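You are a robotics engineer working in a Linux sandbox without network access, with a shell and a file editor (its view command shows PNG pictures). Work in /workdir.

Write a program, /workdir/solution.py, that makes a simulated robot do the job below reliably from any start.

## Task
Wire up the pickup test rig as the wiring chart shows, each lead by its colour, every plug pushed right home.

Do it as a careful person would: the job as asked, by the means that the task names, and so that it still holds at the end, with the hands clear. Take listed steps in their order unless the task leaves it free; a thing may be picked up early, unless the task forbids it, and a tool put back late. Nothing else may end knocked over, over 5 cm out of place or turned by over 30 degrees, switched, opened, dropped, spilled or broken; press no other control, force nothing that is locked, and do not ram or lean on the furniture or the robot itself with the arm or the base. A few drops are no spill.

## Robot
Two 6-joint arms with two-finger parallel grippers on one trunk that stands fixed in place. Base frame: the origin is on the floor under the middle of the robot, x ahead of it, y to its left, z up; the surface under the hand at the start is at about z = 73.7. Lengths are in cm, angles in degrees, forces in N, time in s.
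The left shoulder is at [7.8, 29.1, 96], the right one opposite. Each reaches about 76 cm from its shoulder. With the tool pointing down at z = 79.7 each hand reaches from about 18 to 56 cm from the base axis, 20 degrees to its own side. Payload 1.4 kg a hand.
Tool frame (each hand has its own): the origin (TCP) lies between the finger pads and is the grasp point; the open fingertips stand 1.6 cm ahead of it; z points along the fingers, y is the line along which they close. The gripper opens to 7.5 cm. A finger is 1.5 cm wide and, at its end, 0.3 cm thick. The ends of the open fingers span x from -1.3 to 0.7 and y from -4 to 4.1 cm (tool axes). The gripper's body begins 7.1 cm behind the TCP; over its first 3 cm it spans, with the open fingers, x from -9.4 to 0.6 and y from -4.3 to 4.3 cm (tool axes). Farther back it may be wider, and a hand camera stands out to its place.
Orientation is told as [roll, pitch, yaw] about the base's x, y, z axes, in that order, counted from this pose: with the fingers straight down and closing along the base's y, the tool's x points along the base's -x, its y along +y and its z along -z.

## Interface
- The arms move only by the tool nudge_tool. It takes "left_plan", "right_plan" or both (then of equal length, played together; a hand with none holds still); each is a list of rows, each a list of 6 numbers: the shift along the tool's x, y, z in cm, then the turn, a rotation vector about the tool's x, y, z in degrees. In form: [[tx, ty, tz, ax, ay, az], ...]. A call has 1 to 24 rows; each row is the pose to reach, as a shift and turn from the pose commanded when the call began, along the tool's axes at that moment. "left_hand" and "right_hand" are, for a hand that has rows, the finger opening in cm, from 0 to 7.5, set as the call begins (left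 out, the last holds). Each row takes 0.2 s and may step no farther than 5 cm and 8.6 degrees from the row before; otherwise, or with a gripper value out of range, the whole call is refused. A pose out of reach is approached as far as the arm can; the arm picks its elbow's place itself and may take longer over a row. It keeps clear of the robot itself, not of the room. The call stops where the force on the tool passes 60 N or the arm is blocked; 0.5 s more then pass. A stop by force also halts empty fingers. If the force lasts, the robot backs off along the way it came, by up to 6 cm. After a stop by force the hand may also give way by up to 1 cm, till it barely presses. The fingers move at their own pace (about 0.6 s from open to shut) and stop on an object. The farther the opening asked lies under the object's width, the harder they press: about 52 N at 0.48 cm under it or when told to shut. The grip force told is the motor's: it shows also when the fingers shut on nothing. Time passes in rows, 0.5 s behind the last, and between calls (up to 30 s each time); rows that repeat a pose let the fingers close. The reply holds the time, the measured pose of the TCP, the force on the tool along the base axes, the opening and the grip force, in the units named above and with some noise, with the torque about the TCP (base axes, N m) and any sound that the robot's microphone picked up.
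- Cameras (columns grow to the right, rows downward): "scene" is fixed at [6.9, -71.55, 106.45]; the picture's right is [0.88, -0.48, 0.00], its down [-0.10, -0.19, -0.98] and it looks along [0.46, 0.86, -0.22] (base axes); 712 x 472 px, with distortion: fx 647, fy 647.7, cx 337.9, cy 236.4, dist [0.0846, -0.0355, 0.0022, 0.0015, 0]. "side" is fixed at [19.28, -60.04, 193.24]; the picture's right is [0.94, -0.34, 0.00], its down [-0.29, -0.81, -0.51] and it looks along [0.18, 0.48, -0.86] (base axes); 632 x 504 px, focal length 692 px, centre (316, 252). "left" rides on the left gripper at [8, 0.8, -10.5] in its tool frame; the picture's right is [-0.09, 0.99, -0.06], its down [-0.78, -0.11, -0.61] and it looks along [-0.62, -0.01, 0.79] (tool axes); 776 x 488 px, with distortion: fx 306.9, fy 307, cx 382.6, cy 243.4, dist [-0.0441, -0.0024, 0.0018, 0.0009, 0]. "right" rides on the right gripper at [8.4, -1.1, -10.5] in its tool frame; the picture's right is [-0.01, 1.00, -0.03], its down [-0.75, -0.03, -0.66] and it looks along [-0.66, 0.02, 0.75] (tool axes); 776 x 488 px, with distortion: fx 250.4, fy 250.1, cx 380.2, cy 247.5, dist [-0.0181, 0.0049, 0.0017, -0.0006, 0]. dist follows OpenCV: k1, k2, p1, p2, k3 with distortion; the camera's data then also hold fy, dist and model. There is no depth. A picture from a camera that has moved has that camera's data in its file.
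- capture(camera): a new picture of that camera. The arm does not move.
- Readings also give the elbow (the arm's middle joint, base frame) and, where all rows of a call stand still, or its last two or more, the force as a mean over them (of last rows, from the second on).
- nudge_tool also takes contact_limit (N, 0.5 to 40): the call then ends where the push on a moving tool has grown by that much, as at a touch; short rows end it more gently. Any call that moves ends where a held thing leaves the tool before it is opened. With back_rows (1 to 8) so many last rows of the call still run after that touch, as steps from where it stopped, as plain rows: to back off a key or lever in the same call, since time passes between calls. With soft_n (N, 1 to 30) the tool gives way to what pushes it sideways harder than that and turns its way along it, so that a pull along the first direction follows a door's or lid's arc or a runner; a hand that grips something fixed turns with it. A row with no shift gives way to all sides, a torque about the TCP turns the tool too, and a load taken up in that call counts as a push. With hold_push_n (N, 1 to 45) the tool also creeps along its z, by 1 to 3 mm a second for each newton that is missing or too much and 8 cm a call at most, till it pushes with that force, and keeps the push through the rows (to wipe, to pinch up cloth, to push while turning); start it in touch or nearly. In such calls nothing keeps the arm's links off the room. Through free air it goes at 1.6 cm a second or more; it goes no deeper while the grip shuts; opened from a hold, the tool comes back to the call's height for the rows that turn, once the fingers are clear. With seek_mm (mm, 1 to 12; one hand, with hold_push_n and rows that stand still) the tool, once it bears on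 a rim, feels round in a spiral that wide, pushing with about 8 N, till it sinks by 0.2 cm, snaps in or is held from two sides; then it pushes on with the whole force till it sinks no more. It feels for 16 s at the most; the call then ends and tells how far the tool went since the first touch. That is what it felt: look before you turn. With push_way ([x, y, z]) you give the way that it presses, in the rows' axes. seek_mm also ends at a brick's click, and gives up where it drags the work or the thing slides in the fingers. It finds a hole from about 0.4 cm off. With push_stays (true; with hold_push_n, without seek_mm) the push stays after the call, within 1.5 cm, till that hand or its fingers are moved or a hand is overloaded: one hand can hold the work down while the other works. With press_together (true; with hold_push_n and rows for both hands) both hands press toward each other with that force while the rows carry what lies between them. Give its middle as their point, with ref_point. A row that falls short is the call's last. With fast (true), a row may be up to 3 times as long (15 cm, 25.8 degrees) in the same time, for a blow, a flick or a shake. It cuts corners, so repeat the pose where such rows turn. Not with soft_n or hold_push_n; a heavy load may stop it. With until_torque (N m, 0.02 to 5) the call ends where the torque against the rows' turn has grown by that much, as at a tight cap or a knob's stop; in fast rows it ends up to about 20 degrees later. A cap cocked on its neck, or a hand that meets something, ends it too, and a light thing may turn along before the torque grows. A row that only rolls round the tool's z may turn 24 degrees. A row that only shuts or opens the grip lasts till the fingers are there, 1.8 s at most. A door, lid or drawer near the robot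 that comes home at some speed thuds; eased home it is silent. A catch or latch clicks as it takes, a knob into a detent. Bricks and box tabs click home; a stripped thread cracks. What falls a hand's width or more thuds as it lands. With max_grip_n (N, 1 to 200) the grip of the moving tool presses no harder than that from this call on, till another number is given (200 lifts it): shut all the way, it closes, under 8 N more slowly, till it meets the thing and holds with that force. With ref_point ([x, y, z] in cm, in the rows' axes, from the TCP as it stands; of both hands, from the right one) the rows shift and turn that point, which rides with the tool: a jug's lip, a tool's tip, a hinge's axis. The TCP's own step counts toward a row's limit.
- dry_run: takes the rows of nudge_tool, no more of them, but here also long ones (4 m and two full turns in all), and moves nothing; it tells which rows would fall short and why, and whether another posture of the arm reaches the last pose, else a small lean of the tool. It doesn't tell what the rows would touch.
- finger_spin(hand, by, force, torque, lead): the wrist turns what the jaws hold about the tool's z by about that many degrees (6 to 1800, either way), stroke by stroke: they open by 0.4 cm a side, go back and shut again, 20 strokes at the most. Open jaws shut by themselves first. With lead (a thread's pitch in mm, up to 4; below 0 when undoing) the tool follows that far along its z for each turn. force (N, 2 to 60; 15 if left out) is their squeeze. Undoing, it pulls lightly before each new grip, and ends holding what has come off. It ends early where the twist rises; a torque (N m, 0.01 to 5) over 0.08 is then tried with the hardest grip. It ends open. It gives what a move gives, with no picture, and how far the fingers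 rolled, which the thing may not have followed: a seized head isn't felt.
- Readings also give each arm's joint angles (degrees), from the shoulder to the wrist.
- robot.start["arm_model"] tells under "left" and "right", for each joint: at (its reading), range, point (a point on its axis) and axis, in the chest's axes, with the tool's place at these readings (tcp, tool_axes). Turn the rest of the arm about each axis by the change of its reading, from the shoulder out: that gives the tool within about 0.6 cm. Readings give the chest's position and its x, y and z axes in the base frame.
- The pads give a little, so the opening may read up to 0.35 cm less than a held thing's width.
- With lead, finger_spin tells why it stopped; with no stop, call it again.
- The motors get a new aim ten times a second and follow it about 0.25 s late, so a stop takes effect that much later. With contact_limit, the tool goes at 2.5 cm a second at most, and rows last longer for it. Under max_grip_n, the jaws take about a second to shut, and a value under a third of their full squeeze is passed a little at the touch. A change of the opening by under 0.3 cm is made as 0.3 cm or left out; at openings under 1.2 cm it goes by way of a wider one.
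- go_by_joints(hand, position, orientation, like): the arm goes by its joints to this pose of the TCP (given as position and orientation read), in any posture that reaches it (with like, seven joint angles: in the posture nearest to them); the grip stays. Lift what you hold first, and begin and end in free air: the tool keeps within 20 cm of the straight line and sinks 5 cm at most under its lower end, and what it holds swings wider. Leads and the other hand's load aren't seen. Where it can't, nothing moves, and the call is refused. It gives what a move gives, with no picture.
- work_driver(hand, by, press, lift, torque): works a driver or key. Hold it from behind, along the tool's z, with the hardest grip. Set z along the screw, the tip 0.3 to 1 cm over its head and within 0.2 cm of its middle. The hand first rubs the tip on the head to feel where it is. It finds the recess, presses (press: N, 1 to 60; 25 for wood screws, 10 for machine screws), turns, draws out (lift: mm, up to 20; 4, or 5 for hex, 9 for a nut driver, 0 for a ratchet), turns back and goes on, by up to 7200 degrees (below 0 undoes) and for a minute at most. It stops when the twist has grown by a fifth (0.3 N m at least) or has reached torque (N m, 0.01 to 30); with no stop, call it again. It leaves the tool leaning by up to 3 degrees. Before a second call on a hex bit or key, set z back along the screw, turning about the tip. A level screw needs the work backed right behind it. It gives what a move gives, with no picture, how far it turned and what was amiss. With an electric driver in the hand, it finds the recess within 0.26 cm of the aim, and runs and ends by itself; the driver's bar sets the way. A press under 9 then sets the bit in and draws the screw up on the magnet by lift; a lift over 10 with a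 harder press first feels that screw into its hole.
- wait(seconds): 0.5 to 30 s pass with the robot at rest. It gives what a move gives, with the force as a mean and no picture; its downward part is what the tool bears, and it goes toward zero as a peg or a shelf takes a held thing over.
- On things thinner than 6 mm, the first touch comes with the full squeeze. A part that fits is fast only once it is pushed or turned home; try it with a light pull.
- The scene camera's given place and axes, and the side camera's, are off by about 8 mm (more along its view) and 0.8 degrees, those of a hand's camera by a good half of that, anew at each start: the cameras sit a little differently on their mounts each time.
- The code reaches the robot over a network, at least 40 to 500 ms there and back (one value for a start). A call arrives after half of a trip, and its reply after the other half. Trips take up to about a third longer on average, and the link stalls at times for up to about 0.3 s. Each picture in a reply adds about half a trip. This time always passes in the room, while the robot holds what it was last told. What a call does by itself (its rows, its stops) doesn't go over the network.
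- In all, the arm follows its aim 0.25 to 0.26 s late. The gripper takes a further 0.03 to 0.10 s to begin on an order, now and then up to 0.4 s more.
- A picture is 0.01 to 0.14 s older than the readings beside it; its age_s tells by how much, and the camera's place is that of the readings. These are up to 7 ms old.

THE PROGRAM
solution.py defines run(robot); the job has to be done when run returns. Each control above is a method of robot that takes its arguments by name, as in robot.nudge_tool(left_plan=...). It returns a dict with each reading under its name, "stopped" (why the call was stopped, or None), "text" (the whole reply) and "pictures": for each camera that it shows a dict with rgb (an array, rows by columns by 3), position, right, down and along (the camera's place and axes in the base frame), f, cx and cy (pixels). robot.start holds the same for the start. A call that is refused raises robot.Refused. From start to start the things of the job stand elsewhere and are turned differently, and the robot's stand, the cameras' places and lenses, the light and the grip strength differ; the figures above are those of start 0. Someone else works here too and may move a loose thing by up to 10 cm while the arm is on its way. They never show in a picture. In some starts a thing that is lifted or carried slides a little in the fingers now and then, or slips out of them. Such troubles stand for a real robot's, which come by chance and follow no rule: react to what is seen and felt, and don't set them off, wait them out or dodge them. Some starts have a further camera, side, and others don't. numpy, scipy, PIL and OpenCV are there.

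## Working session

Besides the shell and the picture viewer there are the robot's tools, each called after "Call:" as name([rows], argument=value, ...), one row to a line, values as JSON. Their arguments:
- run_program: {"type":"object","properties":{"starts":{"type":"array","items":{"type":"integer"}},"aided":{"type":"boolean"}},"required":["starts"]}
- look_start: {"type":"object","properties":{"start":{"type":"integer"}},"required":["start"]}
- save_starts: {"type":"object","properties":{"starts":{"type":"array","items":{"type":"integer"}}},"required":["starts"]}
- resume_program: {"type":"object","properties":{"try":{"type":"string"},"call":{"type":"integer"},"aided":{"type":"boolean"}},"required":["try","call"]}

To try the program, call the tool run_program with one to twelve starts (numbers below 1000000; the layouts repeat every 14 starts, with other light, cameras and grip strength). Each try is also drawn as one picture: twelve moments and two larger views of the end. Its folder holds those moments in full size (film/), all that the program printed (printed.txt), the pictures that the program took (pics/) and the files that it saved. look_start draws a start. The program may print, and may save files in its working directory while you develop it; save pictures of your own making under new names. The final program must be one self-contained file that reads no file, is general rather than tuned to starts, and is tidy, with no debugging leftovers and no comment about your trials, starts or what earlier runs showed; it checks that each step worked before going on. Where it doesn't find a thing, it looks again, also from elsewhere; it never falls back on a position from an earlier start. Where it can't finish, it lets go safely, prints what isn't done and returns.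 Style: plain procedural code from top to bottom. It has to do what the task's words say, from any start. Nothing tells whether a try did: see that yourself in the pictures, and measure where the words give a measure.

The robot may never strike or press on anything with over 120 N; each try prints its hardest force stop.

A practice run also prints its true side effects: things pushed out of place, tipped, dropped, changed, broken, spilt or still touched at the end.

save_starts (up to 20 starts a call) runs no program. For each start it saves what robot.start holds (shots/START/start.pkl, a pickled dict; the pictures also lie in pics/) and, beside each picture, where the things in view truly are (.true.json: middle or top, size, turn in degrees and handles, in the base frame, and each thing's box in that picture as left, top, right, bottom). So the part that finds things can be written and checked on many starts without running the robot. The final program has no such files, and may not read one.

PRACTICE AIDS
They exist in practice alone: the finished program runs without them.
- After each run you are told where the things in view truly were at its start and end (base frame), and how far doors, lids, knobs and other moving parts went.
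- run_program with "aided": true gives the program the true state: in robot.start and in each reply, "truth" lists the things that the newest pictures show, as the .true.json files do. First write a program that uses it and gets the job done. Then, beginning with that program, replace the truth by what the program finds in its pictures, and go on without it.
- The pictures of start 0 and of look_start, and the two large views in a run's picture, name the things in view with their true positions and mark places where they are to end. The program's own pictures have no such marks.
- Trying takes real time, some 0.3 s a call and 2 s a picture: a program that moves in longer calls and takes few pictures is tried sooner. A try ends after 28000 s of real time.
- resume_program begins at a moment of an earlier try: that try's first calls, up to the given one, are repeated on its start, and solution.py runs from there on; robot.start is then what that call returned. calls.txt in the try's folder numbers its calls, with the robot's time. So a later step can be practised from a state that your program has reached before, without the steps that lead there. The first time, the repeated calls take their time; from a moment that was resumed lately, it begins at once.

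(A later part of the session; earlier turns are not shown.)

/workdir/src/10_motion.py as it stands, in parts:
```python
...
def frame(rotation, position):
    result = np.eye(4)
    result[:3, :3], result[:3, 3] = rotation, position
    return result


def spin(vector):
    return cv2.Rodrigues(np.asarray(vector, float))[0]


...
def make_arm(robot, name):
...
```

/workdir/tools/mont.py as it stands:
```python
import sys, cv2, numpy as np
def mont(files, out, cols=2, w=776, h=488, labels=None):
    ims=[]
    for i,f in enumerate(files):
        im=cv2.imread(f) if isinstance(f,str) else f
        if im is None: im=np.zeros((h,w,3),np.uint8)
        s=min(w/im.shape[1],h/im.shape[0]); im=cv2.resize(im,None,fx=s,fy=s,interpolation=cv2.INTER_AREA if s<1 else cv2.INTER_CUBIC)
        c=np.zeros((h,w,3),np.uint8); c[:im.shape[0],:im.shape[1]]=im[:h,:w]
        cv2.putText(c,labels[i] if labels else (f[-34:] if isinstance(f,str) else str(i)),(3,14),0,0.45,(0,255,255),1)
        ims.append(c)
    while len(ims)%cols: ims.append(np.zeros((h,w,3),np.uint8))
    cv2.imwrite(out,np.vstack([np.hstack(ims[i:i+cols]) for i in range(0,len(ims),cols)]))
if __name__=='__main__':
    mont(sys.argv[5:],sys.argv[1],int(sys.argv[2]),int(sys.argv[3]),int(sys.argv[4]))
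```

Call:
run_program(starts=[0,1,2,3,4,5,6,7,8,9,10,11], aided=true)

```text
start 0: the program ran to its end; ended at 83 s after 51 calls; force stops 0; side effects: none; picture: runs/014_start0/film.png
truly, at the start (base frame, cm): red lead middle [31.8, 39.2, 74.1]; red jack plug middle [21.1, 37.9, 74.3], turned 91.0 degrees; red jack plug middle [23.0, 42.3, 74.2], turned 79.0 degrees; yellow lead middle [42.3, -24.1, 74.1]; yellow jack plug middle [33.5, -13.1, 74.2], turned 55.0 degrees; yellow jack plug middle [43.2, -10.6, 74.2], turned 9.0 degrees; green lead middle [45.6, -15.2, 74.0]; green jack plug middle [37.1, -1.6, 74.2], turned -116.0 degrees; green jack plug middle [36.6, 1.2, 74.2], turned 39.0 degrees; blue lead middle [38.1, 32.4, 74.5]; blue jack plug middle [30.6, 29.5, 74.4], turned 48.0 degrees; blue jack plug middle [25.2, 32.5, 74.4], turned 107.0 degrees; white lead middle [38.9, 13.9, 74.1]; white jack plug middle [28.0, 18.2, 74.4], turned 61.0 degrees; white jack plug middle [30.1, 21.9, 74.4], turned 60.0 degrees
truly, at the end (base frame, cm): red lead middle [31.8, 39.2, 74.1]; red jack plug middle [21.1, 37.9, 74.3], turned 91.0 degrees; red jack plug middle [23.0, 42.3, 74.2], turned 79.0 degrees; yellow lead middle [42.3, -24.1, 74.1]; yellow jack plug middle [33.5, -13.1, 74.2], turned 55.0 degrees; yellow jack plug middle [43.2, -10.6, 74.2], turned 9.0 degrees; green lead middle [45.6, -15.2, 74.0]; green jack plug middle [37.1, -1.6, 74.2], turned -116.0 degrees; green jack plug middle [36.6, 1.2, 74.2], turned 39.0 degrees; blue lead middle [38.1, 32.4, 74.5]; blue jack plug middle [30.6, 29.5, 74.4], turned 48.0 degrees; blue jack plug middle [25.2, 32.5, 74.4], turned 107.0 degrees; white lead middle [38.9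, 13.9, 74.1]; white jack plug middle [28.0, 18.2, 74.4], turned 61.0 degrees; white jack plug middle [30.1, 21.9, 74.4], turned 60.0 degrees; cream pickup box middle [28.1, 60.0, 75.4], turned -69.0 degrees
real 89 s, cpu 2 s, calls 52

start 1: the program ran to its end; ended at 78 s after 51 calls; force stops 0; side effects: none; picture: runs/014_start1/film.png
truly, at the start (base frame, cm): red lead middle [32.2, 42.2, 75.2]; red jack plug middle [22.5, 38.4, 75.2], turned 98.0 degrees; red jack plug middle [22.4, 42.7, 75.2], turned 100.0 degrees; yellow lead middle [24.5, -10.6, 75.0]; yellow jack plug middle [22.5, -0.9, 75.2], turned -67.0 degrees; yellow jack plug middle [27.4, 4.7, 75.2], turned 6.0 degrees; green lead middle [31.6, -24.5, 74.9]; green jack plug middle [22.7, -6.8, 75.2], turned -119.0 degrees; green jack plug middle [35.8, -8.9, 75.2], turned 1.0 degrees; blue lead middle [36.4, 29.0, 75.4]; blue jack plug middle [22.2, 28.2, 75.3], turned 90.0 degrees; blue jack plug middle [29.8, 36.1, 75.3], turned 81.0 degrees; white lead middle [35.6, 25.5, 75.3]; white jack plug middle [25.7, 18.2, 75.3], turned 119.0 degrees; white jack plug middle [24.0, 24.5, 75.3], turned 103.0 degrees; cream pickup box middle [30.6, 59.3, 76.3], turned -53.0 degrees
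truly, at the end (base frame, cm): red lead middle [32.2, 42.2, 75.2]; red jack plug middle [22.5, 38.4, 75.2], turned 98.0 degrees; red jack plug middle [22.4, 42.7, 75.2], turned 100.0 degrees; yellow lead middle [24.5, -10.6, 75.0]; yellow jack plug middle [22.5, -0.9, 75.2], turned -67.0 degrees; yellow jack plug middle [27.4, 4.7, 75.2], turned 6.0 degrees; green lead middle [31.6, -24.5, 74.9]; green jack plug middle [22.7, -6.8, 75.2], turned -119.0 degrees; green jack plug middle [35.8, -8.9, 75.2], turned 1.0 degrees; blue lead middle [36.4, 29.0, 75.4]; blue jack plug middle [22.2, 28.2, 75.3], turned 90.0 degrees; blue jack plug middle [29.8, 36.1, 75.3], turned 81.0 degrees; white lead middle [35.6, 25.5, 75.3]; white jack plug middle [25.7, 18.2, 75.3], turned 119.0 degrees; white jack plug middle [24.0, 24.5, 75.3], turned 103.0 degrees; cream pickup box middle [30.6, 59.3, 76.3], turned -53.0 degrees
real 82 s, cpu 2 s, calls 52

start 2: the program ran to its end; ended at 87 s after 51 calls; force stops 0; side effects: none; picture: runs/014_start2/film.png
truly, at the start (base frame, cm): red lead middle [39.2, 48.6, 75.4]; red jack plug middle [29.0, 43.9, 75.0], turned 97.0 degrees; red jack plug middle [30.0, 52.1, 75.0], turned 98.0 degrees; yellow lead middle [32.9, -3.3, 74.8]; yellow jack plug middle [20.7, 3.9, 75.0], turned 40.0 degrees; yellow jack plug middle [23.7, 6.5, 75.0], turned 45.0 degrees; green lead middle [27.9, -26.3, 74.9]; green jack plug middle [26.7, -12.6, 75.0], turned 43.0 degrees; green jack plug middle [26.2, -9.9, 75.0], turned -128.0 degrees; blue lead middle [30.9, 43.1, 75.1]; blue jack plug middle [18.1, 40.3, 75.2], turned 91.0 degrees; blue jack plug middle [21.2, 49.6, 75.2], turned 73.0 degrees; white lead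 middle [39.0, 23.8, 75.1]; white jack plug middle [28.0, 27.9, 75.2], turned 63.0 degrees; white jack plug middle [31.4, 33.1, 75.2], turned 41.0 degrees
truly, at the end (base frame, cm): red lead middle [39.2, 48.6, 75.4]; red jack plug middle [29.0, 43.9, 75.0], turned 97.0 degrees; red jack plug middle [30.0, 52.1, 75.0], turned 98.0 degrees; yellow lead middle [32.9, -3.3, 74.8]; yellow jack plug middle [20.7, 3.9, 75.0], turned 40.0 degrees; yellow jack plug middle [23.7, 6.5, 75.0], turned 45.0 degrees; green lead middle [27.9, -26.3, 74.9]; green jack plug middle [26.7, -12.6, 75.0], turned 43.0 degrees; green jack plug middle [26.2, -9.9, 75.0], turned -128.0 degrees; blue lead middle [30.9, 43.1, 75.1]; blue jack plug middle [18.1, 40.3, 75.2], turned 91.0 degrees; blue jack plug middle [21.2, 49.6, 75.2], turned 73.0 degrees; white lead middle [39.0, 23.8, 75.1]; white jack plug middle [28.0, 27.9, 75.2], turned 63.0 degrees; white jack plug middle [31.4, 33.1, 75.2], turned 41.0 degrees; teal pickup box middle [38.4, 68.8, 76.1], turned -67.0 degrees
real 89 s, cpu 2 s, calls 52

start 3: the program ran to its end; ended at 78 s after 51 calls; force stops 0; side effects: none; picture: runs/014_start3/film.png
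truly, at the start (base frame, cm): red lead middle [34.0, 52.1, 74.2]; red jack plug middle [36.8, 42.6, 73.8], turned 173.0 degrees; red jack plug middle [27.2, 43.0, 73.8], turned 139.0 degrees; yellow lead middle [25.3, -10.4, 73.7]; yellow jack plug middle [28.4, 2.6, 73.8], turned 60.0 degrees; yellow jack plug middle [18.6, -0.6, 73.8], turned -7.0 degrees; green lead middle [32.4, -26.7, 73.6]; green jack plug middle [34.0, -6.6, 73.8], turned -29.0 degrees; green jack plug middle [40.9, -13.8, 73.8], turned -33.0 degrees; blue lead middle [32.5, 30.2, 74.4]; blue jack plug middle [19.6, 29.0, 74.0], turned 111.0 degrees; blue jack plug middle [25.6, 34.9, 74.0], turned 84.0 degrees; white lead middle [35.2, 16.0, 74.0]; white jack plug middle [20.7, 13.3, 74.0], turned 98.0 degrees; white jack plug middle [28.8, 19.7, 74.0], turned 89.0 degrees; cream pickup box middle [28.3, 59.9, 75.0], turned -87.0 degrees
truly, at the end (base frame, cm): red lead middle [34.0, 52.1, 74.2]; red jack plug middle [36.8, 42.6, 73.8], turned 173.0 degrees; red jack plug middle [27.2, 43.0, 73.8], turned 139.0 degrees; yellow lead middle [25.3, -10.4, 73.7]; yellow jack plug middle [28.4, 2.6, 73.8], turned 60.0 degrees; yellow jack plug middle [18.6, -0.6, 73.8], turned -7.0 degrees; green lead middle [32.4, -26.7, 73.6]; green jack plug middle [34.0, -6.6, 73.8], turned -29.0 degrees; green jack plug middle [40.9, -13.8, 73.8], turned -33.0 degrees; blue lead middle [32.5, 30.2, 74.4]; blue jack plug middle [19.6, 29.0, 74.0], turned 111.0 degrees; blue jack plug middle [25.6, 34.9, 74.0], turned 84.0 degrees; white lead middle [35.2, 16.0, 74.0]; white jack plug middle [20.7, 13.3, 74.0], turned 98.0 degrees; white jack plug middle [28.8, 19.7, 74.0], turned 89.0 degrees;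 cream pickup box middle [28.3, 59.9, 75.0], turned -87.0 degrees
real 86 s, cpu 2 s, calls 52

start 4: the program ran to its end; ended at 77 s after 51 calls; force stops 0; side effects: none; picture: runs/014_start4/film.png
truly, at the start (base frame, cm): red lead middle [35.7, 37.8, 74.8]; red jack plug middle [26.1, 37.4, 74.5], turned 74.0 degrees; red jack plug middle [26.3, 40.4, 74.5], turned 108.0 degrees; yellow lead middle [28.6, -29.6, 74.3]; yellow jack plug middle [22.2, -19.6, 74.5], turned -94.0 degrees; yellow jack plug middle [27.7, -15.4, 74.5], turned 23.0 degrees; green lead middle [28.9, -17.5, 74.3]; green jack plug middle [23.2, -2.5, 74.5], turned 19.0 degrees; green jack plug middle [29.4, 2.6, 74.5], turned 19.0 degrees; blue lead middle [34.6, 28.3, 74.4]; blue jack plug middle [24.3, 29.0, 74.6], turned 41.0 degrees; blue jack plug middle [24.0, 34.7, 74.6], turned 79.0 degrees; white lead middle [36.3, 23.9, 74.5]; white jack plug middle [27.5, 16.3, 74.6], turned 123.0 degrees; white jack plug middle [25.3, 19.6, 74.6], turned 123.0 degrees; cream pickup box middle [30.6, 55.6, 75.7], turned -112.0 degrees
truly, at the end (base frame, cm): red lead middle [35.7, 37.8, 74.8]; red jack plug middle [26.1, 37.4, 74.5], turned 74.0 degrees; red jack plug middle [26.3, 40.4, 74.5], turned 108.0 degrees; yellow lead middle [28.6, -29.6, 74.3]; yellow jack plug middle [22.2, -19.6, 74.5], turned -94.0 degrees; yellow jack plug middle [27.7, -15.4, 74.5], turned 23.0 degrees; green lead middle [28.9, -17.5, 74.3]; green jack plug middle [23.2, -2.5, 74.5], turned 19.0 degrees; green jack plug middle [29.4, 2.6, 74.5], turned 19.0 degrees; blue lead middle [34.6, 28.3, 74.4]; blue jack plug middle [24.3, 29.0, 74.6], turned 41.0 degrees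; blue jack plug middle [24.0, 34.7, 74.6], turned 79.0 degrees; white lead middle [36.3, 23.9, 74.5]; white jack plug middle [27.5, 16.3, 74.6], turned 123.0 degrees; white jack plug middle [25.3, 19.6, 74.6], turned 123.0 degrees; cream pickup box middle [30.6, 55.6, 75.7], turned -112.0 degrees
real 83 s, cpu 2 s, calls 52

start 5: the program ran to its end; ended at 77 s after 51 calls; force stops 0; side effects: none; picture: runs/014_start5/film.png
truly, at the start (base frame, cm): red lead middle [36.7, 32.8, 75.4]; red jack plug middle [25.5, 34.2, 75.5], turned 79.0 degrees; red jack plug middle [29.1, 35.6, 75.4], turned 86.0 degrees; yellow lead middle [33.9, -34.7, 75.2]; yellow jack plug middle [40.3, -22.2, 75.4], turned -39.0 degrees; yellow jack plug middle [43.4, -24.7, 75.4], turned -37.0 degrees; green lead middle [29.0, -20.9, 75.1]; green jack plug middle [29.3, -2.9, 75.4], turned -2.0 degrees; green jack plug middle [36.5, -6.0, 75.4], turned -74.0 degrees; blue lead middle [37.4, 22.5, 75.5]; blue jack plug middle [24.4, 21.8, 75.6], turned 91.0 degrees; blue jack plug middle [28.2, 27.1, 75.6], turned 76.0 degrees; white lead middle [42.2, 5.5, 75.5]; white jack plug middle [29.8, 6.0, 75.6], turned 70.0 degrees; white jack plug middle [34.4, 15.6, 75.6], turned 51.0 degrees
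truly, at the end (base frame, cm): red lead middle [36.7, 32.8, 75.4]; red jack plug middle [25.5, 34.2, 75.5], turned 79.0 degrees; red jack plug middle [29.1, 35.6, 75.4], turned 86.0 degrees; yellow lead middle [33.9, -34.7, 75.2]; yellow jack plug middle [40.3, -22.2, 75.4], turned -39.0 degrees; yellow jack plug middle [43.4, -24.7, 75.4], turned -37.0 degrees; green lead middle [29.0, -20.9, 75.1]; green jack plug middle [29.3, -2.9, 75.4], turned -2.0 degrees; green jack plug middle [36.5, -6.0, 75.4], turned -74.0 degrees; blue lead middle [37.4, 22.5, 75.5]; blue jack plug middle [24.4, 21.8, 75.6], turned 91.0 degrees; blue jack plug middle [28.2, 27.1, 75.6], turned 76.0 degrees; white lead middle [42.2, 5.5, 75.5]; white jack plug middle [29.8, 6.0, 75.6], turned 70.0 degrees; white jack plug middle [34.4, 15.6, 75.6], turned 51.0 degrees; cream pickup box middle [37.0, 50.7, 76.7], turned -125.0 degrees
real 86 s, cpu 2 s, calls 52

start 6: the program ran to its end; ended at 95 s after 51 calls; force stops 0; side effects: none; picture: runs/014_start6/film.png
truly, at the start (base frame, cm): red lead middle [26.5, 44.9, 75.4]; red jack plug middle [15.8, 46.6, 75.6], turned 74.0 degrees; red jack plug middle [18.5, 48.9, 75.5], turned 84.0 degrees; yellow lead middle [31.3, -15.3, 75.4]; yellow jack plug middle [33.1, -0.8, 75.5], turned -11.0 degrees; yellow jack plug middle [34.0, -2.7, 75.5], turned -2.0 degrees; green lead middle [24.3, -7.7, 75.2]; green jack plug middle [16.5, 6.1, 75.5], turned 2.0 degrees; green jack plug middle [20.4, 12.0, 75.5], turned 41.0 degrees; blue lead middle [32.6, 34.9, 75.7]; blue jack plug middle [18.5, 35.8, 75.7], turned 82.0 degrees; blue jack plug middle [25.6, 39.2, 75.7], turned 64.0 degrees; white lead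 middle [33.0, 25.8, 75.8]; white jack plug middle [22.9, 23.2, 75.7], turned 59.0 degrees; white jack plug middle [21.4, 32.5, 75.7], turned 72.0 degrees; cream pickup box middle [26.9, 63.7, 76.7], turned -97.0 degrees
truly, at the end (base frame, cm): red lead middle [26.5, 44.9, 75.4]; red jack plug middle [15.8, 46.6, 75.6], turned 74.0 degrees; red jack plug middle [18.5, 48.9, 75.5], turned 84.0 degrees; yellow lead middle [31.3, -15.3, 75.4]; yellow jack plug middle [33.1, -0.8, 75.5], turned -11.0 degrees; yellow jack plug middle [34.0, -2.7, 75.5], turned -2.0 degrees; green lead middle [24.3, -7.7, 75.2]; green jack plug middle [16.5, 6.1, 75.5], turned 2.0 degrees; green jack plug middle [20.4, 12.0, 75.5], turned 41.0 degrees; blue lead middle [32.6, 34.9, 75.7]; blue jack plug middle [18.5, 35.8, 75.7], turned 82.0 degrees; blue jack plug middle [25.6, 39.2, 75.7], turned 64.0 degrees; white lead middle [33.0, 25.8, 75.8]; white jack plug middle [22.9, 23.2, 75.7], turned 59.0 degrees; white jack plug middle [21.4, 32.5, 75.7], turned 72.0 degrees; cream pickup box middle [26.9, 63.7, 76.7], turned -97.0 degrees
real 94 s, cpu 2 s, calls 52

start 7: the program ran to its end; ended at 90 s after 51 calls; force stops 0; side effects: none; picture: runs/014_start7/film.png
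truly, at the start (base frame, cm): red lead middle [30.5, 39.2, 74.0]; red jack plug middle [20.1, 43.7, 73.8], turned 59.0 degrees; red jack plug middle [24.2, 43.4, 73.8], turned 87.0 degrees; yellow lead middle [26.0, -12.1, 73.8]; yellow jack plug middle [28.2, 1.8, 73.8], turned -17.0 degrees; yellow jack plug middle [32.1, 0.5, 73.8], turned -17.0 degrees; green lead middle [23.1, -23.6, 73.5]; green jack plug middle [24.9, -5.5, 73.8], turned -10.0 degrees; green jack plug middle [28.9, -6.2, 73.8], turned -10.0 degrees; blue lead middle [36.7, 30.5, 74.2]; blue jack plug middle [26.3, 26.6, 74.0], turned 96.0 degrees; blue jack plug middle [26.4, 34.3, 74.0], turned 37.0 degrees; white lead middle [38.5, 19.4, 74.3]; white jack plug middle [26.7, 12.9, 74.0], turned 104.0 degrees; white jack plug middle [29.9, 22.0, 74.0], turned -44.0 degrees
truly, at the end (base frame, cm): red lead middle [30.5, 39.2, 74.0]; red jack plug middle [20.1, 43.7, 73.8], turned 59.0 degrees; red jack plug middle [24.2, 43.4, 73.8], turned 87.0 degrees; yellow lead middle [26.0, -12.1, 73.8]; yellow jack plug middle [28.2, 1.8, 73.8], turned -17.0 degrees; yellow jack plug middle [32.1, 0.5, 73.8], turned -17.0 degrees; green lead middle [23.1, -23.6, 73.5]; green jack plug middle [24.9, -5.5, 73.8], turned -10.0 degrees; green jack plug middle [28.9, -6.2, 73.8], turned -10.0 degrees; blue lead middle [36.7, 30.5, 74.2]; blue jack plug middle [26.3, 26.6, 74.0], turned 96.0 degrees; blue jack plug middle [26.4, 34.3, 74.0], turned 37.0 degrees; white lead middle [38.5, 19.4, 74.3]; white jack plug middle [26.7, 12.9, 74.0], turned 104.0 degrees; white jack plug middle [29.9, 22.0, 74.0], turned -44.0 degrees; cream pickup box middle [29.9, 57.3, 75.1], turned -143.0 degrees
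real 98 s, cpu 2 s, calls 52

start 8: the program ran to its end; ended at 80 s after 51 calls; force stops 0; side effects: none; picture: runs/014_start8/film.png
truly, at the start (base frame, cm): red lead middle [36.7, 53.8, 75.4]; red jack plug middle [28.1, 50.4, 75.3], turned 94.0 degrees; red jack plug middle [26.3, 52.7, 75.3], turned 99.0 degrees; yellow lead middle [39.6, -4.0, 75.0]; yellow jack plug middle [29.6, 6.2, 75.3], turned 30.0 degrees; yellow jack plug middle [33.1, 8.1, 75.3], turned 34.0 degrees; green lead middle [27.2, -4.6, 75.0]; green jack plug middle [19.8, 11.9, 75.3], turned -136.0 degrees; green jack plug middle [18.9, 6.5, 75.3], turned -29.0 degrees; blue lead middle [35.4, 39.6, 76.2]; blue jack plug middle [31.9, 42.2, 75.5], turned -77.0 degrees; blue jack plug middle [24.2, 45.9, 75.4], turned -158.0 degrees; white lead middle [35.5, 25.1, 75.3]; white jack plug middle [25.3, 23.7, 75.4], turned 68.0 degrees; white jack plug middle [23.3, 31.3, 75.4], turned 77.0 degrees
truly, at the end (base frame, cm): red lead middle [36.7, 53.8, 75.4]; red jack plug middle [28.1, 50.4, 75.3], turned 94.0 degrees; red jack plug middle [26.3, 52.7, 75.3], turned 99.0 degrees; yellow lead middle [39.6, -4.0, 75.0]; yellow jack plug middle [29.6, 6.2, 75.3], turned 30.0 degrees; yellow jack plug middle [33.1, 8.1, 75.3], turned 34.0 degrees; green lead middle [27.2, -4.6, 75.0]; green jack plug middle [19.8, 11.9, 75.3], turned -136.0 degrees; green jack plug middle [18.9, 6.5, 75.3], turned -29.0 degrees; blue lead middle [35.4, 39.6, 76.2]; blue jack plug middle [31.9, 42.2, 75.5], turned -77.0 degrees; blue jack plug middle [24.2, 45.9, 75.4], turned -158.0 degrees; white lead middle [35.5, 25.1, 75.3]; white jack plug middle [25.3, 23.7,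 75.4], turned 68.0 degrees; white jack plug middle [23.3, 31.3, 75.4], turned 77.0 degrees; cream pickup box middle [32.1, 66.5, 76.4], turned -68.0 degrees
real 90 s, cpu 2 s, calls 52

start 9: the program ran to its end; ended at 78 s after 51 calls; force stops 0; side effects: none; picture: runs/014_start9/film.png
truly, at the start (base frame, cm): red lead middle [29.2, 52.6, 74.3]; red jack plug middle [27.5, 44.6, 73.9], turned 145.0 degrees; red jack plug middle [19.9, 45.1, 73.9], turned 154.0 degrees; yellow lead middle [41.1, -16.2, 73.6]; yellow jack plug middle [30.7, -6.7, 73.9], turned 38.0 degrees; yellow jack plug middle [33.9, -4.3, 73.9], turned 38.0 degrees; green lead middle [22.4, -9.5, 73.8]; green jack plug middle [25.9, 9.1, 73.9], turned -179.0 degrees; green jack plug middle [24.8, 4.9, 73.9], turned -64.0 degrees; blue lead middle [32.2, 31.4, 74.1]; blue jack plug middle [20.5, 31.0, 74.0], turned 86.0 degrees; blue jack plug middle [22.4, 38.8, 74.0], turned 50.0 degrees; white lead middle [38.8, 29.4, 74.0]; white jack plug middle [26.9, 25.7, 74.0], turned 97.0 degrees; white jack plug middle [27.7, 31.9, 74.0], turned 92.0 degrees; teal pickup box middle [41.0, 63.8, 75.0], turned -51.0 degrees
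truly, at the end (base frame, cm): red lead middle [29.2, 52.6, 74.3]; red jack plug middle [27.5, 44.6, 73.9], turned 145.0 degrees; red jack plug middle [19.9, 45.1, 73.9], turned 154.0 degrees; yellow lead middle [41.1, -16.2, 73.6]; yellow jack plug middle [30.7, -6.7, 73.9], turned 38.0 degrees; yellow jack plug middle [33.9, -4.3, 73.9], turned 38.0 degrees; green lead middle [22.4, -9.5, 73.8]; green jack plug middle [25.9, 9.1, 73.9], turned -179.0 degrees; green jack plug middle [24.8, 4.9, 73.9], turned -64.0 degrees; blue lead middle [32.2, 31.4, 74.1]; blue jack plug middle [20.5, 31.0, 74.0], turned 86.0 degrees; blue jack plug middle [22.4, 38.8, 74.0], turned 50.0 degrees; white lead middle [38.8, 29.4, 74.0]; white jack plug middle [26.9, 25.7, 74.0], turned 97.0 degrees; white jack plug middle [27.7, 31.9, 74.0], turned 92.0 degrees; cream pickup box middle [26.9, 64.8, 75.0], turned -37.0 degrees
real 77 s, cpu 2 s, calls 52

start 10: the program ran to its end; ended at 80 s after 51 calls; force stops 0; side effects: none; picture: runs/014_start10/film.png
truly, at the start (base frame, cm): red lead middle [40.4, 18.2, 73.8]; red jack plug middle [30.6, 16.1, 73.9], turned 91.0 degrees; red jack plug middle [30.6, 20.1, 73.9], turned 92.0 degrees; yellow lead middle [29.5, -26.8, 73.7]; yellow jack plug middle [32.8, -13.2, 73.9], turned -22.0 degrees; yellow jack plug middle [36.5, -14.7, 73.9], turned -22.0 degrees; green lead middle [26.5, -48.5, 73.4]; green jack plug middle [27.8, -31.1, 74.0], turned -106.0 degrees; green jack plug middle [31.8, -31.0, 73.9], turned 173.0 degrees; blue lead middle [47.9, 25.4, 74.0]; blue jack plug middle [46.1, 25.3, 74.1], turned 19.0 degrees; blue jack plug middle [34.7, 33.6, 74.1], turned 41.0 degrees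; white lead middle [50.7, 7.3, 74.7]; white jack plug middle [39.5, 13.4, 74.1], turned -124.0 degrees; white jack plug middle [41.9, 10.1, 74.1], turned 77.0 degrees; cream pickup box middle [38.1, 48.4, 75.2], turned -64.0 degrees
truly, at the end (base frame, cm): red lead middle [40.4, 18.2, 73.8]; red jack plug middle [30.6, 16.1, 73.9], turned 91.0 degrees; red jack plug middle [30.6, 20.1, 73.9], turned 92.0 degrees; yellow lead middle [29.5, -26.8, 73.7]; yellow jack plug middle [32.8, -13.2, 73.9], turned -22.0 degrees; yellow jack plug middle [36.5, -14.7, 73.9], turned -22.0 degrees; green lead middle [26.5, -48.5, 73.4]; green jack plug middle [27.8, -31.1, 74.0], turned -106.0 degrees; green jack plug middle [31.8, -31.0, 73.9], turned 173.0 degrees; blue lead middle [47.9, 25.4, 74.0]; blue jack plug middle [46.1, 25.3, 74.1], turned 19.0 degrees; blue jack plug middle [34.7, 33.6, 74.1], turned 41.0 degrees; white lead middle [50.7, 7.3, 74.7]; white jack plug middle [39.5, 13.4, 74.1], turned -124.0 degrees; white jack plug middle [41.9, 10.1, 74.1], turned 77.0 degrees; cream pickup box middle [38.1, 48.4, 75.2], turned -64.0 degrees
real 83 s, cpu 2 s, calls 52

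start 11: the program ran to its end; ended at 86 s after 51 calls; force stops 0; side effects: none; picture: runs/014_start11/film.png
truly, at the start (base frame, cm): red lead middle [39.6, 52.8, 75.7]; red jack plug middle [33.6, 44.3, 75.6], turned 132.0 degrees; red jack plug middle [31.4, 47.8, 75.5], turned 123.0 degrees; yellow lead middle [29.5, -14.3, 75.5]; yellow jack plug middle [32.0, -2.1, 75.5], turned -9.0 degrees; yellow jack plug middle [34.2, -0.3, 75.5], turned -18.0 degrees; green lead middle [28.0, -23.5, 75.2]; green jack plug middle [22.0, -6.0, 75.5], turned 32.0 degrees; green jack plug middle [28.4, -6.4, 75.5], turned -3.0 degrees; blue lead middle [33.0, 40.6, 75.5]; blue jack plug middle [24.5, 36.4, 75.7], turned 103.0 degrees; blue jack plug middle [20.5, 36.6, 75.7], turned 115.0 degrees; white lead middle [39.0, 23.7, 75.7]; white jack plug middle [28.7, 17.0, 75.7], turned 88.0 degrees; white jack plug middle [28.2, 22.8, 75.7], turned 116.0 degrees
truly, at the end (base frame, cm): red lead middle [39.6, 52.8, 75.7]; red jack plug middle [33.6, 44.3, 75.6], turned 132.0 degrees; red jack plug middle [31.4, 47.8, 75.5], turned 123.0 degrees; yellow lead middle [29.5, -14.3, 75.5]; yellow jack plug middle [32.0, -2.1, 75.5], turned -9.0 degrees; yellow jack plug middle [34.2, -0.3, 75.5], turned -18.0 degrees; green lead middle [28.0, -23.5, 75.2]; green jack plug middle [22.0, -6.0, 75.5], turned 32.0 degrees; green jack plug middle [28.4, -6.4, 75.5], turned -3.0 degrees; blue lead middle [33.0, 40.6, 75.5]; blue jack plug middle [24.5, 36.4, 75.7], turned 103.0 degrees; blue jack plug middle [20.5, 36.6, 75.7], turned 115.0 degrees; white lead middle [39.0, 23.7, 75.7]; white jack plug middle [28.7, 17.0, 75.7], turned 88.0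 degrees; white jack plug middle [28.2, 22.8, 75.7], turned 116.0 degrees; cream pickup box middle [28.3, 64.5, 76.7], turned -49.0 degrees
real 87 s, cpu 2 s, calls 52
```

```bash
cd /workdir && grep -h SHORT runs/014*/printed.txt | head -3; du -sh runs/014_start0; df -h . | tail -1; cat > tools/lib.py <<'EOF'
import pickle,sys,glob,cv2,numpy as np
sys.path.insert(0,'/workdir/tools')
from mont import mont
np.set_printoptions(suppress=True,linewidth=200,precision=2)
for _f in sorted(glob.glob('/workdir/src/[0-9]*.py')): exec(compile(open(_f).read(),_f,'exec'))
def dec(r):
    r=dict(r);r['pictures']={c:dict(p,rgb=cv2.imdecode(p['rgb'],1)) for c,p in r.get('pictures',{}).items()};return r
def load(run): return pickle.load(open(f'/workdir/runs/{run}/log.pkl','rb'))
def shots_of(L):
    out=[];last=L[0][2]
    for i,(n,kw,r) in enumerate(L):
        if n=='nudge_tool': last=r
        if n=='capture': out.append(dict(i=i,name=kw['camera'],rgb=dec(r)['pictures'][kw['camera']]['rgb'],reply=last,truth=r.get('truth')))
    return out
def show(ims,cols,w,h,labels=None,out='a'): mont([np.ascontiguousarray(i[...,::-1]) if i.ndim==3 else cv2.cvtColor(i,cv2.COLOR_GRAY2BGR) for i in ims],f'/workdir/view/{out}.png',cols,w,h,labels)
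class Fake:
    def __init__(s,L): s.start=dec(L[0][2])
EOF
python3 - <<'EOF'
exec(open('/workdir/tools/lib.py').read())
ims=[]
for s in range(12):
    S=shots_of(load(f'014_start{s}'));ims.append(S[0 if s%2 else 13]['rgb'][::-1,::-1])
show(ims,3,620,390)
EOF
```

```text
28M	runs/014_start0
/dev/vda        252G  2.5G   79G   3% /
```

View /workdir/view/a.png

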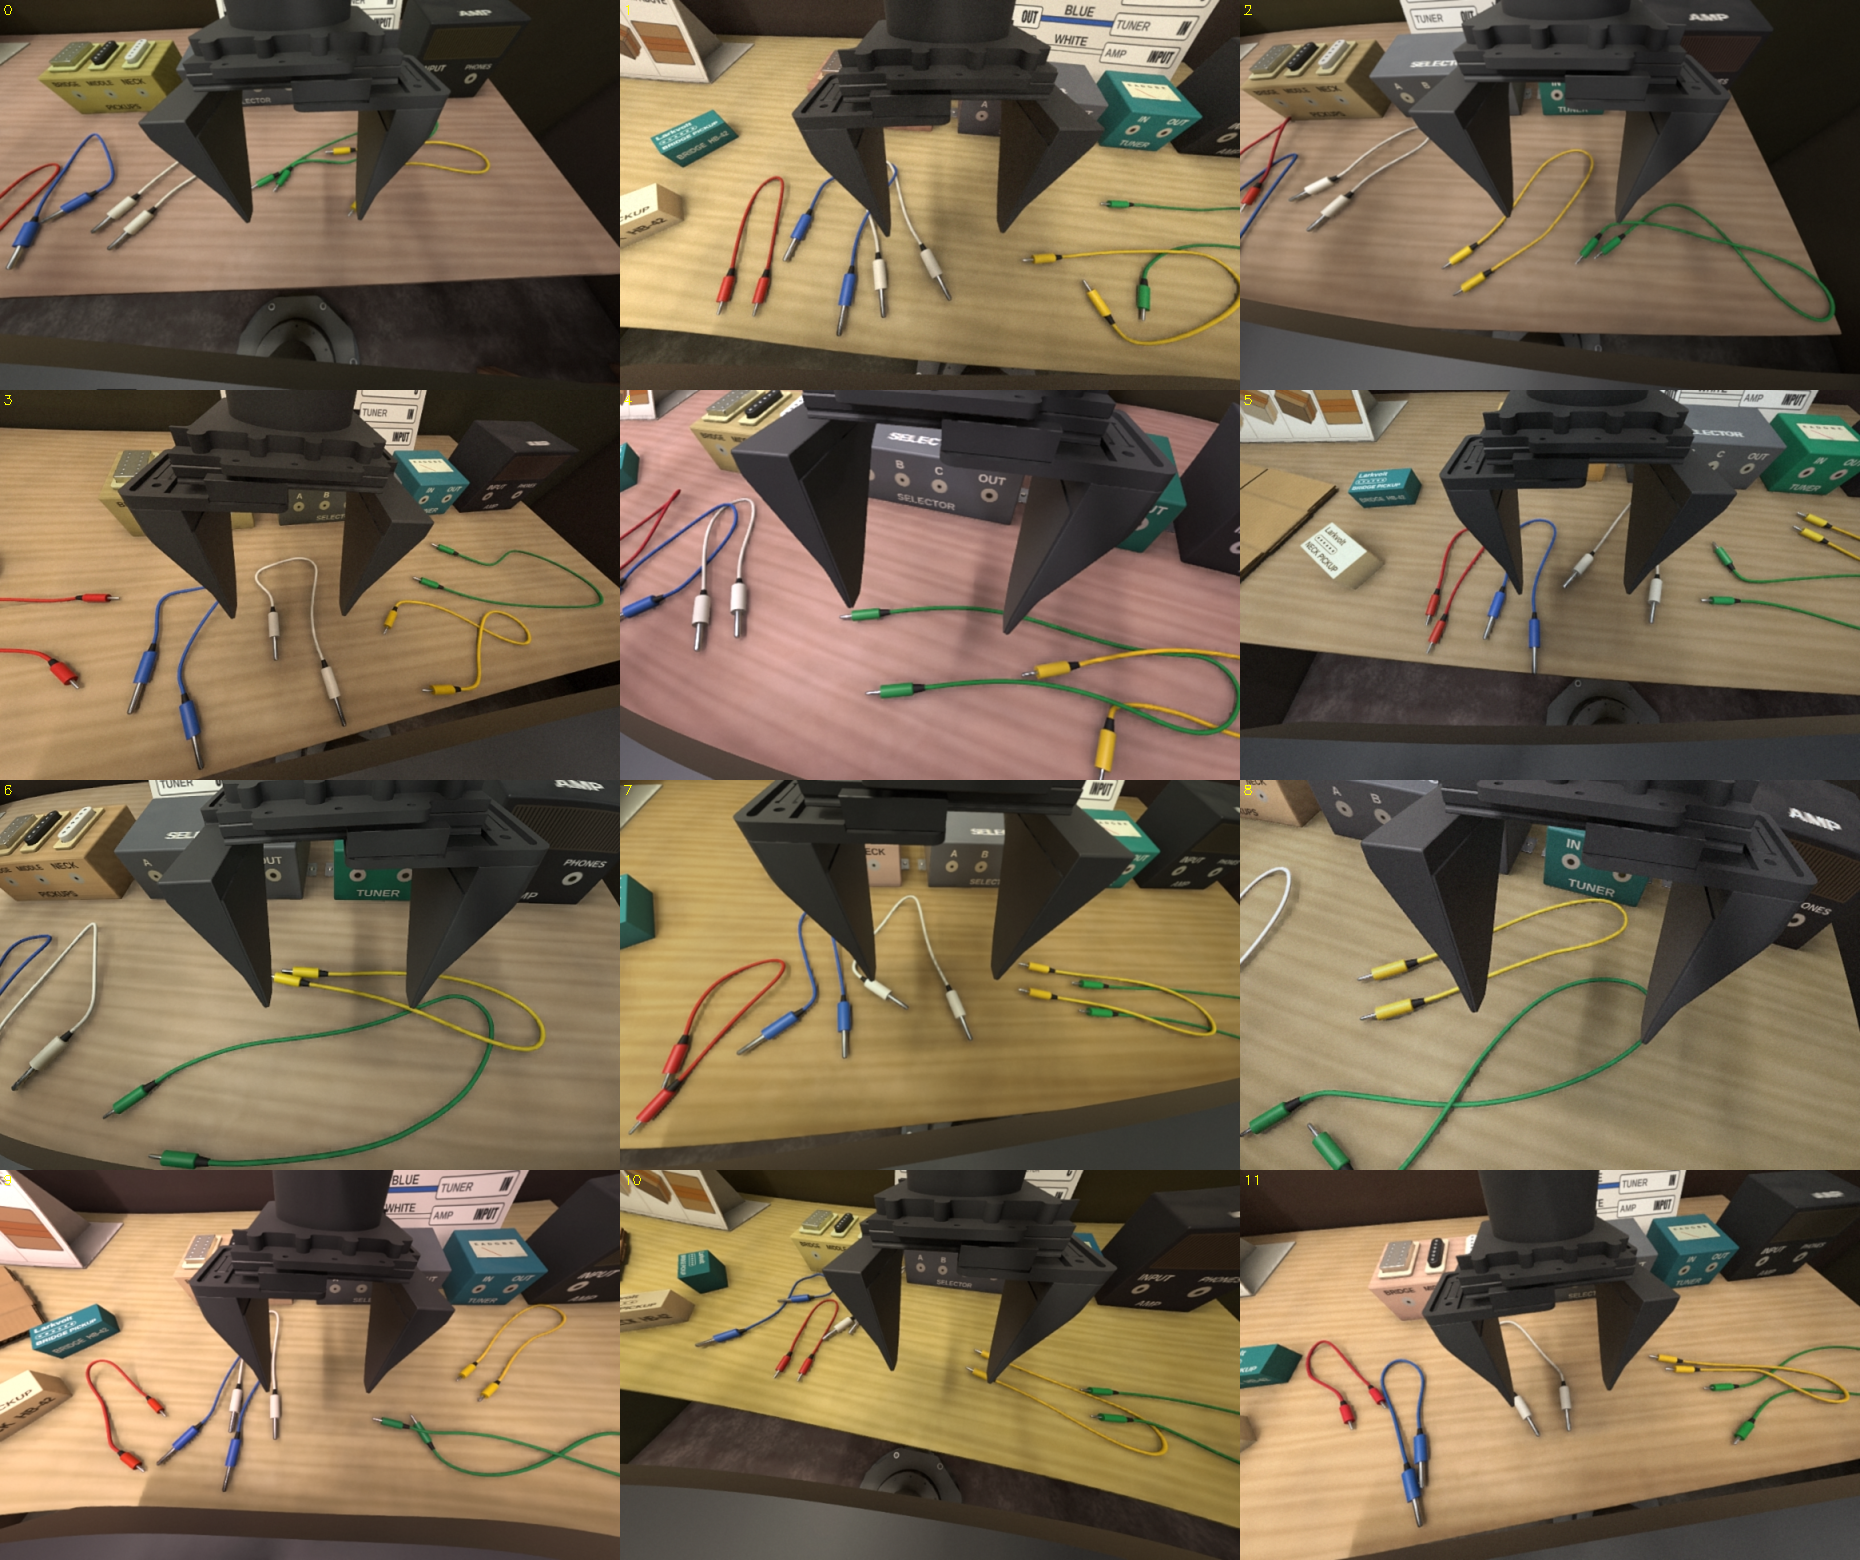

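```bash
cd /workdir && cat > src/20_camera.py <<'EOF'

# ---------------------------------------------------------------- hand cameras

def project(arm, camera, points):
    """Pixels of points for a camera pose; what is far out of view lands off the picture."""
    local = (np.asarray(points, float) - camera[:3, 3]) @ camera[:3, :3]
    depth = np.maximum(local[..., 2], 1e-3)
    x, y = np.clip(local[..., 0] / depth, -3, 3), np.clip(local[..., 1] / depth, -3, 3)
    k1, k2, p1, p2, k3 = arm["dist"]
    square = x * x + y * y
    radial = 1 + square * (k1 + square * (k2 + square * k3))
    bent = np.stack([x * radial + 2 * p1 * x * y + p2 * (square + 2 * x * x),
                     y * radial + 2 * p2 * x * y + p1 * (square + 2 * y * y)], -1)
    unfolded = (square < 8) & (1 + square * (3 * k1 + square * (5 * k2 + 7 * k3 * square)) > 0.1)
    return np.where(unfolded[..., None], bent * arm["focal"] + arm["centre"], -1000.0)


def sample(image, pixels):
    grid = np.asarray(pixels, np.float32)
    flat = grid.reshape(-1, grid.shape[-2], 2)
    return cv2.remap(image, flat, None, cv2.INTER_LINEAR).reshape(grid.shape[:-1] + image.shape[2:])

EOF
python3 - <<'EOF'
exec(open('/workdir/tools/lib.py').read())
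ims=[];lab=[]
for s in (0,4,6,7,8,10):
    L=load(f'014_start{s}');S=shots_of(L)
    for k,n in enumerate(('left','right')):
        a=make_arm(Fake(L),n);V=S[12*k:12*k+12]
        m=np.max([v['rgb'] for v in V[:4]],0)
        for sg in (1,-1):
            u=project(a,a['mount'],[.5,sg*3.8,1.2]);ims.append(cv2.getRectSubPix(m,(70,70),tuple(u.round()))[::-1,::-1]);lab.append(f"{s} {n} f{a['focal'][0]:.0f}")
show(ims,6,280,280,lab)
EOF
```

```text
(no output)
```

View /workdir/view/a.png

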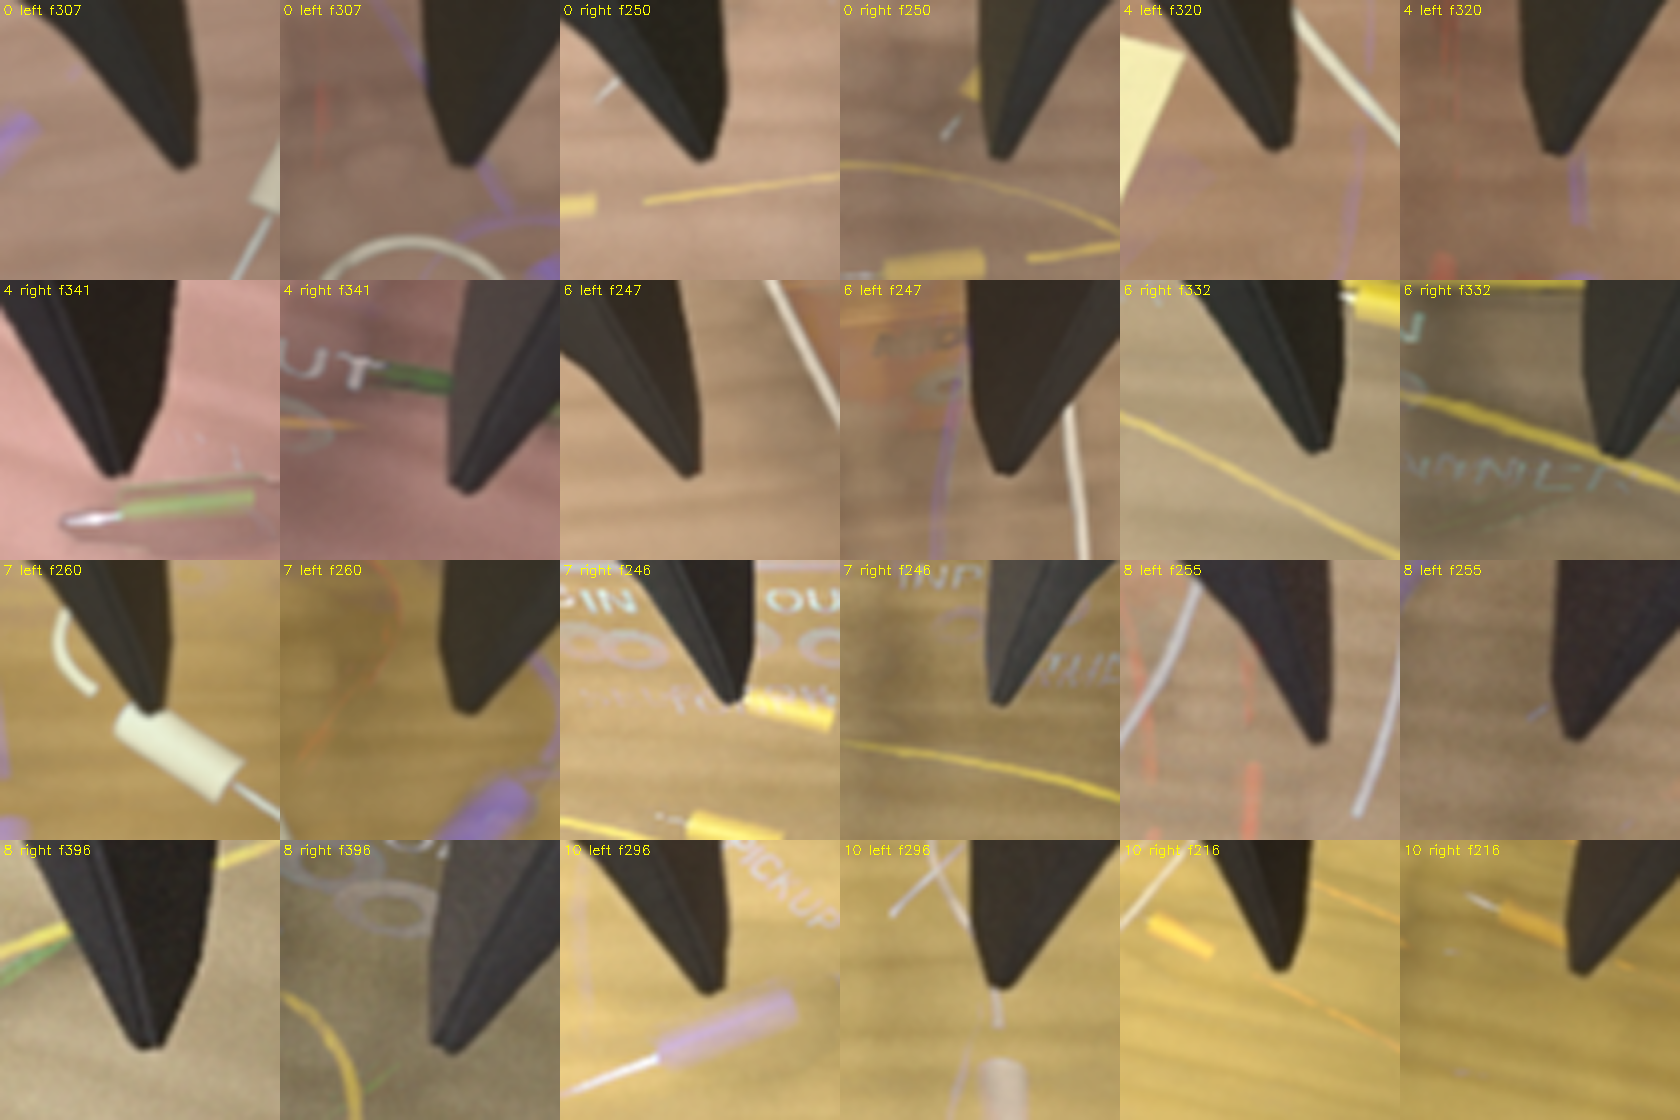

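```bash
cd /workdir && cat > /tmp/tips.py <<'EOF'
exec(open('/workdir/tools/lib.py').read())
def find_tip(arm, pictures, y):
    """Pixel of the end of the finger at tool y, from pictures with different backgrounds."""
    bright = np.max([rgb.astype(np.float32).mean(2) for rgb in pictures], 0)
    across, along = np.meshgrid(np.arange(-1.6, 1.6, 0.015), np.arange(-1.0, 4.5, 0.025))
    pixels = project(arm, arm["mount"], np.stack([np.full_like(along, 0.5), y + across, along], -1))
    patch = sample(bright, pixels)
    dark = np.percentile(patch, 4)
    level = dark + 0.3 * (np.percentile(patch, 60) - dark)
    for _ in range(2):
        parts = cv2.connectedComponents((patch < level).astype(np.uint8))[1]
        rows, columns = np.nonzero(parts == 1 + np.argmax(np.bincount(parts[0], minlength=2)[1:]))
        end = rows >= rows.max() - 3
        row, column = rows.max(), int(round(columns[end].mean()))
        level = (dark + np.median(patch[row:row + 20, max(column - 15, 0):column + 15])) / 2
    return pixels[row, column]
D=[]
for s in range(12):
    L=load(f'014_start{s}');S=shots_of(L)
    for k,n in enumerate(('left','right')):
        a=make_arm(Fake(L),n);V=S[12*k:12*k+12];obs=[]
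        for vs in (V[:5],V[5:8],V[8:]):
            w=np.mean([v['reply'][n+'_gripper_width'] for v in vs])
            for sg in (1,-1): obs.append((sg,w,find_tip(a,[v['rgb'] for v in vs],sg*(w/2+.15))))
        def res(x,m=4):
            M=frame(spin(x[3:6])@a['mount'][:3,:3],a['mount'][:3,3]+x[:3])
            return np.r_[np.concatenate([project(a,M,[.5,sg*(w/2+x[6]),1.6])-u for sg,w,u in obs[:m]])/.3,x[:3]/.5,x[3:6]/.008]
        r=least_squares(res,np.zeros(7));x=r.x;D.append(x)
        print(s,n,x[:3],np.degrees(x[3:6]),'%.3f'%x[6],r.fun[:8]*.3,[v['reply'][n+'_gripper_width'] for v in V[:8:2]])
print(np.mean(D,0),np.std(D,0))
EOF
python3 /tmp/tips.py
```

```text
0 left [-0.06  0.61 -0.22] [ 0.24 -0.04  0.09] 0.195 [-0.22 -0.04 -0.27 -0.18  0.21 -0.14  0.29  0.36] [7.49, 7.49, 7.49, 2.38]
0 right [-0.25  0.14  0.22] [ 0.13 -0.02 -0.22] 0.175 [-0.02 -0.04  0.02  0.04  0.02 -0.01 -0.01  0.01] [7.49, 7.49, 7.49, 2.38]
1 left [-0.72  0.04  0.29] [-0.02 -0.09 -0.19] 0.179 [ 0.02 -0.04  0.1   0.04 -0.02  0.07 -0.09 -0.06] [7.5, 7.5, 7.5, 2.35]
1 right [0.41 0.37 0.3 ] [-0.12  0.1  -0.02] 0.164 [ 0.02  0.07  0.03 -0.08 -0.   -0.18 -0.03  0.18] [7.5, 7.5, 7.5, 2.41]
2 left [ 0.33  0.4  -0.5 ] [ 0.24  0.   -0.51] 0.158 [ 0.04  0.   -0.04  0.12 -0.03 -0.19  0.04  0.07] [7.5, 7.5, 7.5, 2.42]
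2 right [ 0.09 -0.01  0.15] [0.09 0.03 0.03] 0.197 [-0.06 -0.16 -0.04 -0.22  0.06  0.07  0.04  0.3 ] [7.5, 7.5, 7.5, 2.4]
3 left [-0.3   0.09 -0.29] [-0.21 -0.08  0.35] 0.159 [-0.01  0.   -0.03 -0.11  0.01  0.11  0.02  0.01] [7.5, 7.5, 7.5, 2.43]
3 right [ 0.78 -0.18 -0.92] [-0.06  0.03  0.18] 0.168 [ 0.03  0.06 -0.07 -0.07 -0.03 -0.1   0.06  0.11] [7.5, 7.5, 7.5, 2.43]
4 left [ 0.64 -0.42 -0.9 ] [-1.46  0.01 -1.56] 0.429 [ 1.39 -0.43  1.34 -0.14 -1.39  0.58 -1.34 -0.02] [7.5, 7.5, 7.5, 2.35]
4 right [-0.96  0.25  0.71] [ 0.13 -0.09 -0.11] 0.181 [-0.09  0.06 -0.    0.08  0.09 -0.1  -0.   -0.03] [7.5, 7.5, 7.5, 2.38]
5 left [ 0.29  0.58 -0.18] [ 0.07  0.03 -0.18] 0.174 [-0.03  0.04 -0.08  0.08  0.04 -0.11  0.08 -0.02] [7.49, 7.49, 7.49, 2.38]
5 right [ 0.61  0.18 -0.9 ] [-0.13  0.    0.05] 0.151 [ 0.07 -0.01 -0.05  0.01 -0.06  0.09  0.05 -0.09] [7.49, 7.49, 7.49, 2.42]
6 left [-0.88 -0.02  0.33] [ 0.03 -0.12 -0.09] 0.184 [-0.06 -0.08  0.02 -0.11  0.05  0.04 -0.01  0.17] [7.5, 7.5, 7.5, 2.45]
6 right [-0.27  0.58  0.11] [-0.22 -0.03 -0.47] 0.177 [ 0.17 -0.03  0.18  0.03 -0.16 -0.   -0.18  0.  ] [7.5, 7.5, 7.5, 2.4]
7 left [-0.38  0.31  0.65] [-0.13  0.   -0.17] 0.174 [ 0.03  0.04  0.1   0.08 -0.03 -0.03 -0.1  -0.1 ] [7.5, 7.5, 7.5, 2.38]
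7 right [ 0.26  0.25 -0.11] [-0.25  0.03 -0.28] 0.149 [ 0.27  0.05  0.24  0.09 -0.26 -0.04 -0.23 -0.1 ] [7.5, 7.5, 7.5, 2.44]
8 left [ 0.07  0.71 -0.81] [-0.1  -0.08 -0.18] 0.182 [ 0.1  -0.1  -0.   -0.12 -0.09  0.05  0.01  0.18] [7.5, 7.5, 7.5, 2.43]
8 right [-0.38  0.22 -0.07] [-0.21 -0.08  0.08] 0.175 [ 0.02  0.1   0.03  0.1  -0.03 -0.04 -0.02 -0.15] [7.5, 7.5, 7.5, 2.44]
9 left [ 0.13  0.44 -0.36] [-0.03 -0.02  0.11] 0.171 [-0.07 -0.01 -0.13  0.01  0.08  0.07  0.13 -0.07] [7.51, 7.51, 7.51, 2.4]
9 right [ 0.31  0.3  -0.22] [-0.18  0.03  0.1 ] 0.160 [ 0.05  0.08  0.    0.03 -0.05 -0.02  0.   -0.1 ] [7.51, 7.51, 7.51, 2.4]
10 left [-0.08  0.23  0.24] [-0.09  0.01  0.34] 0.167 [-0.1  -0.   -0.1  -0.13  0.11  0.03  0.1   0.09] [7.49, 7.49, 7.49, 2.42]
10 right [0.1 0.4 0.5] [-0.19  0.08  0.  ] 0.162 [ 0.05 -0.11  0.09 -0.1  -0.06  0.18 -0.08  0.03] [7.49, 7.49, 7.49, 2.4]
11 left [ 0.01  0.39 -0.42] [ 0.1  -0.05  0.03] 0.154 [-0.12 -0.01 -0.19 -0.05  0.11 -0.06  0.2   0.12] [7.5, 7.5, 7.5, 2.39]
11 right [-0.06  0.41 -0.19] [ 0.02 -0.03  0.01] 0.175 [-0.06 -0.01 -0.08 -0.    0.07  0.    0.08  0.01] [7.5, 7.5, 7.5, 2.39]
[-0.01  0.26 -0.11 -0.   -0.   -0.    0.18] [0.44 0.25 0.47 0.01 0.   0.01 0.05]
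```

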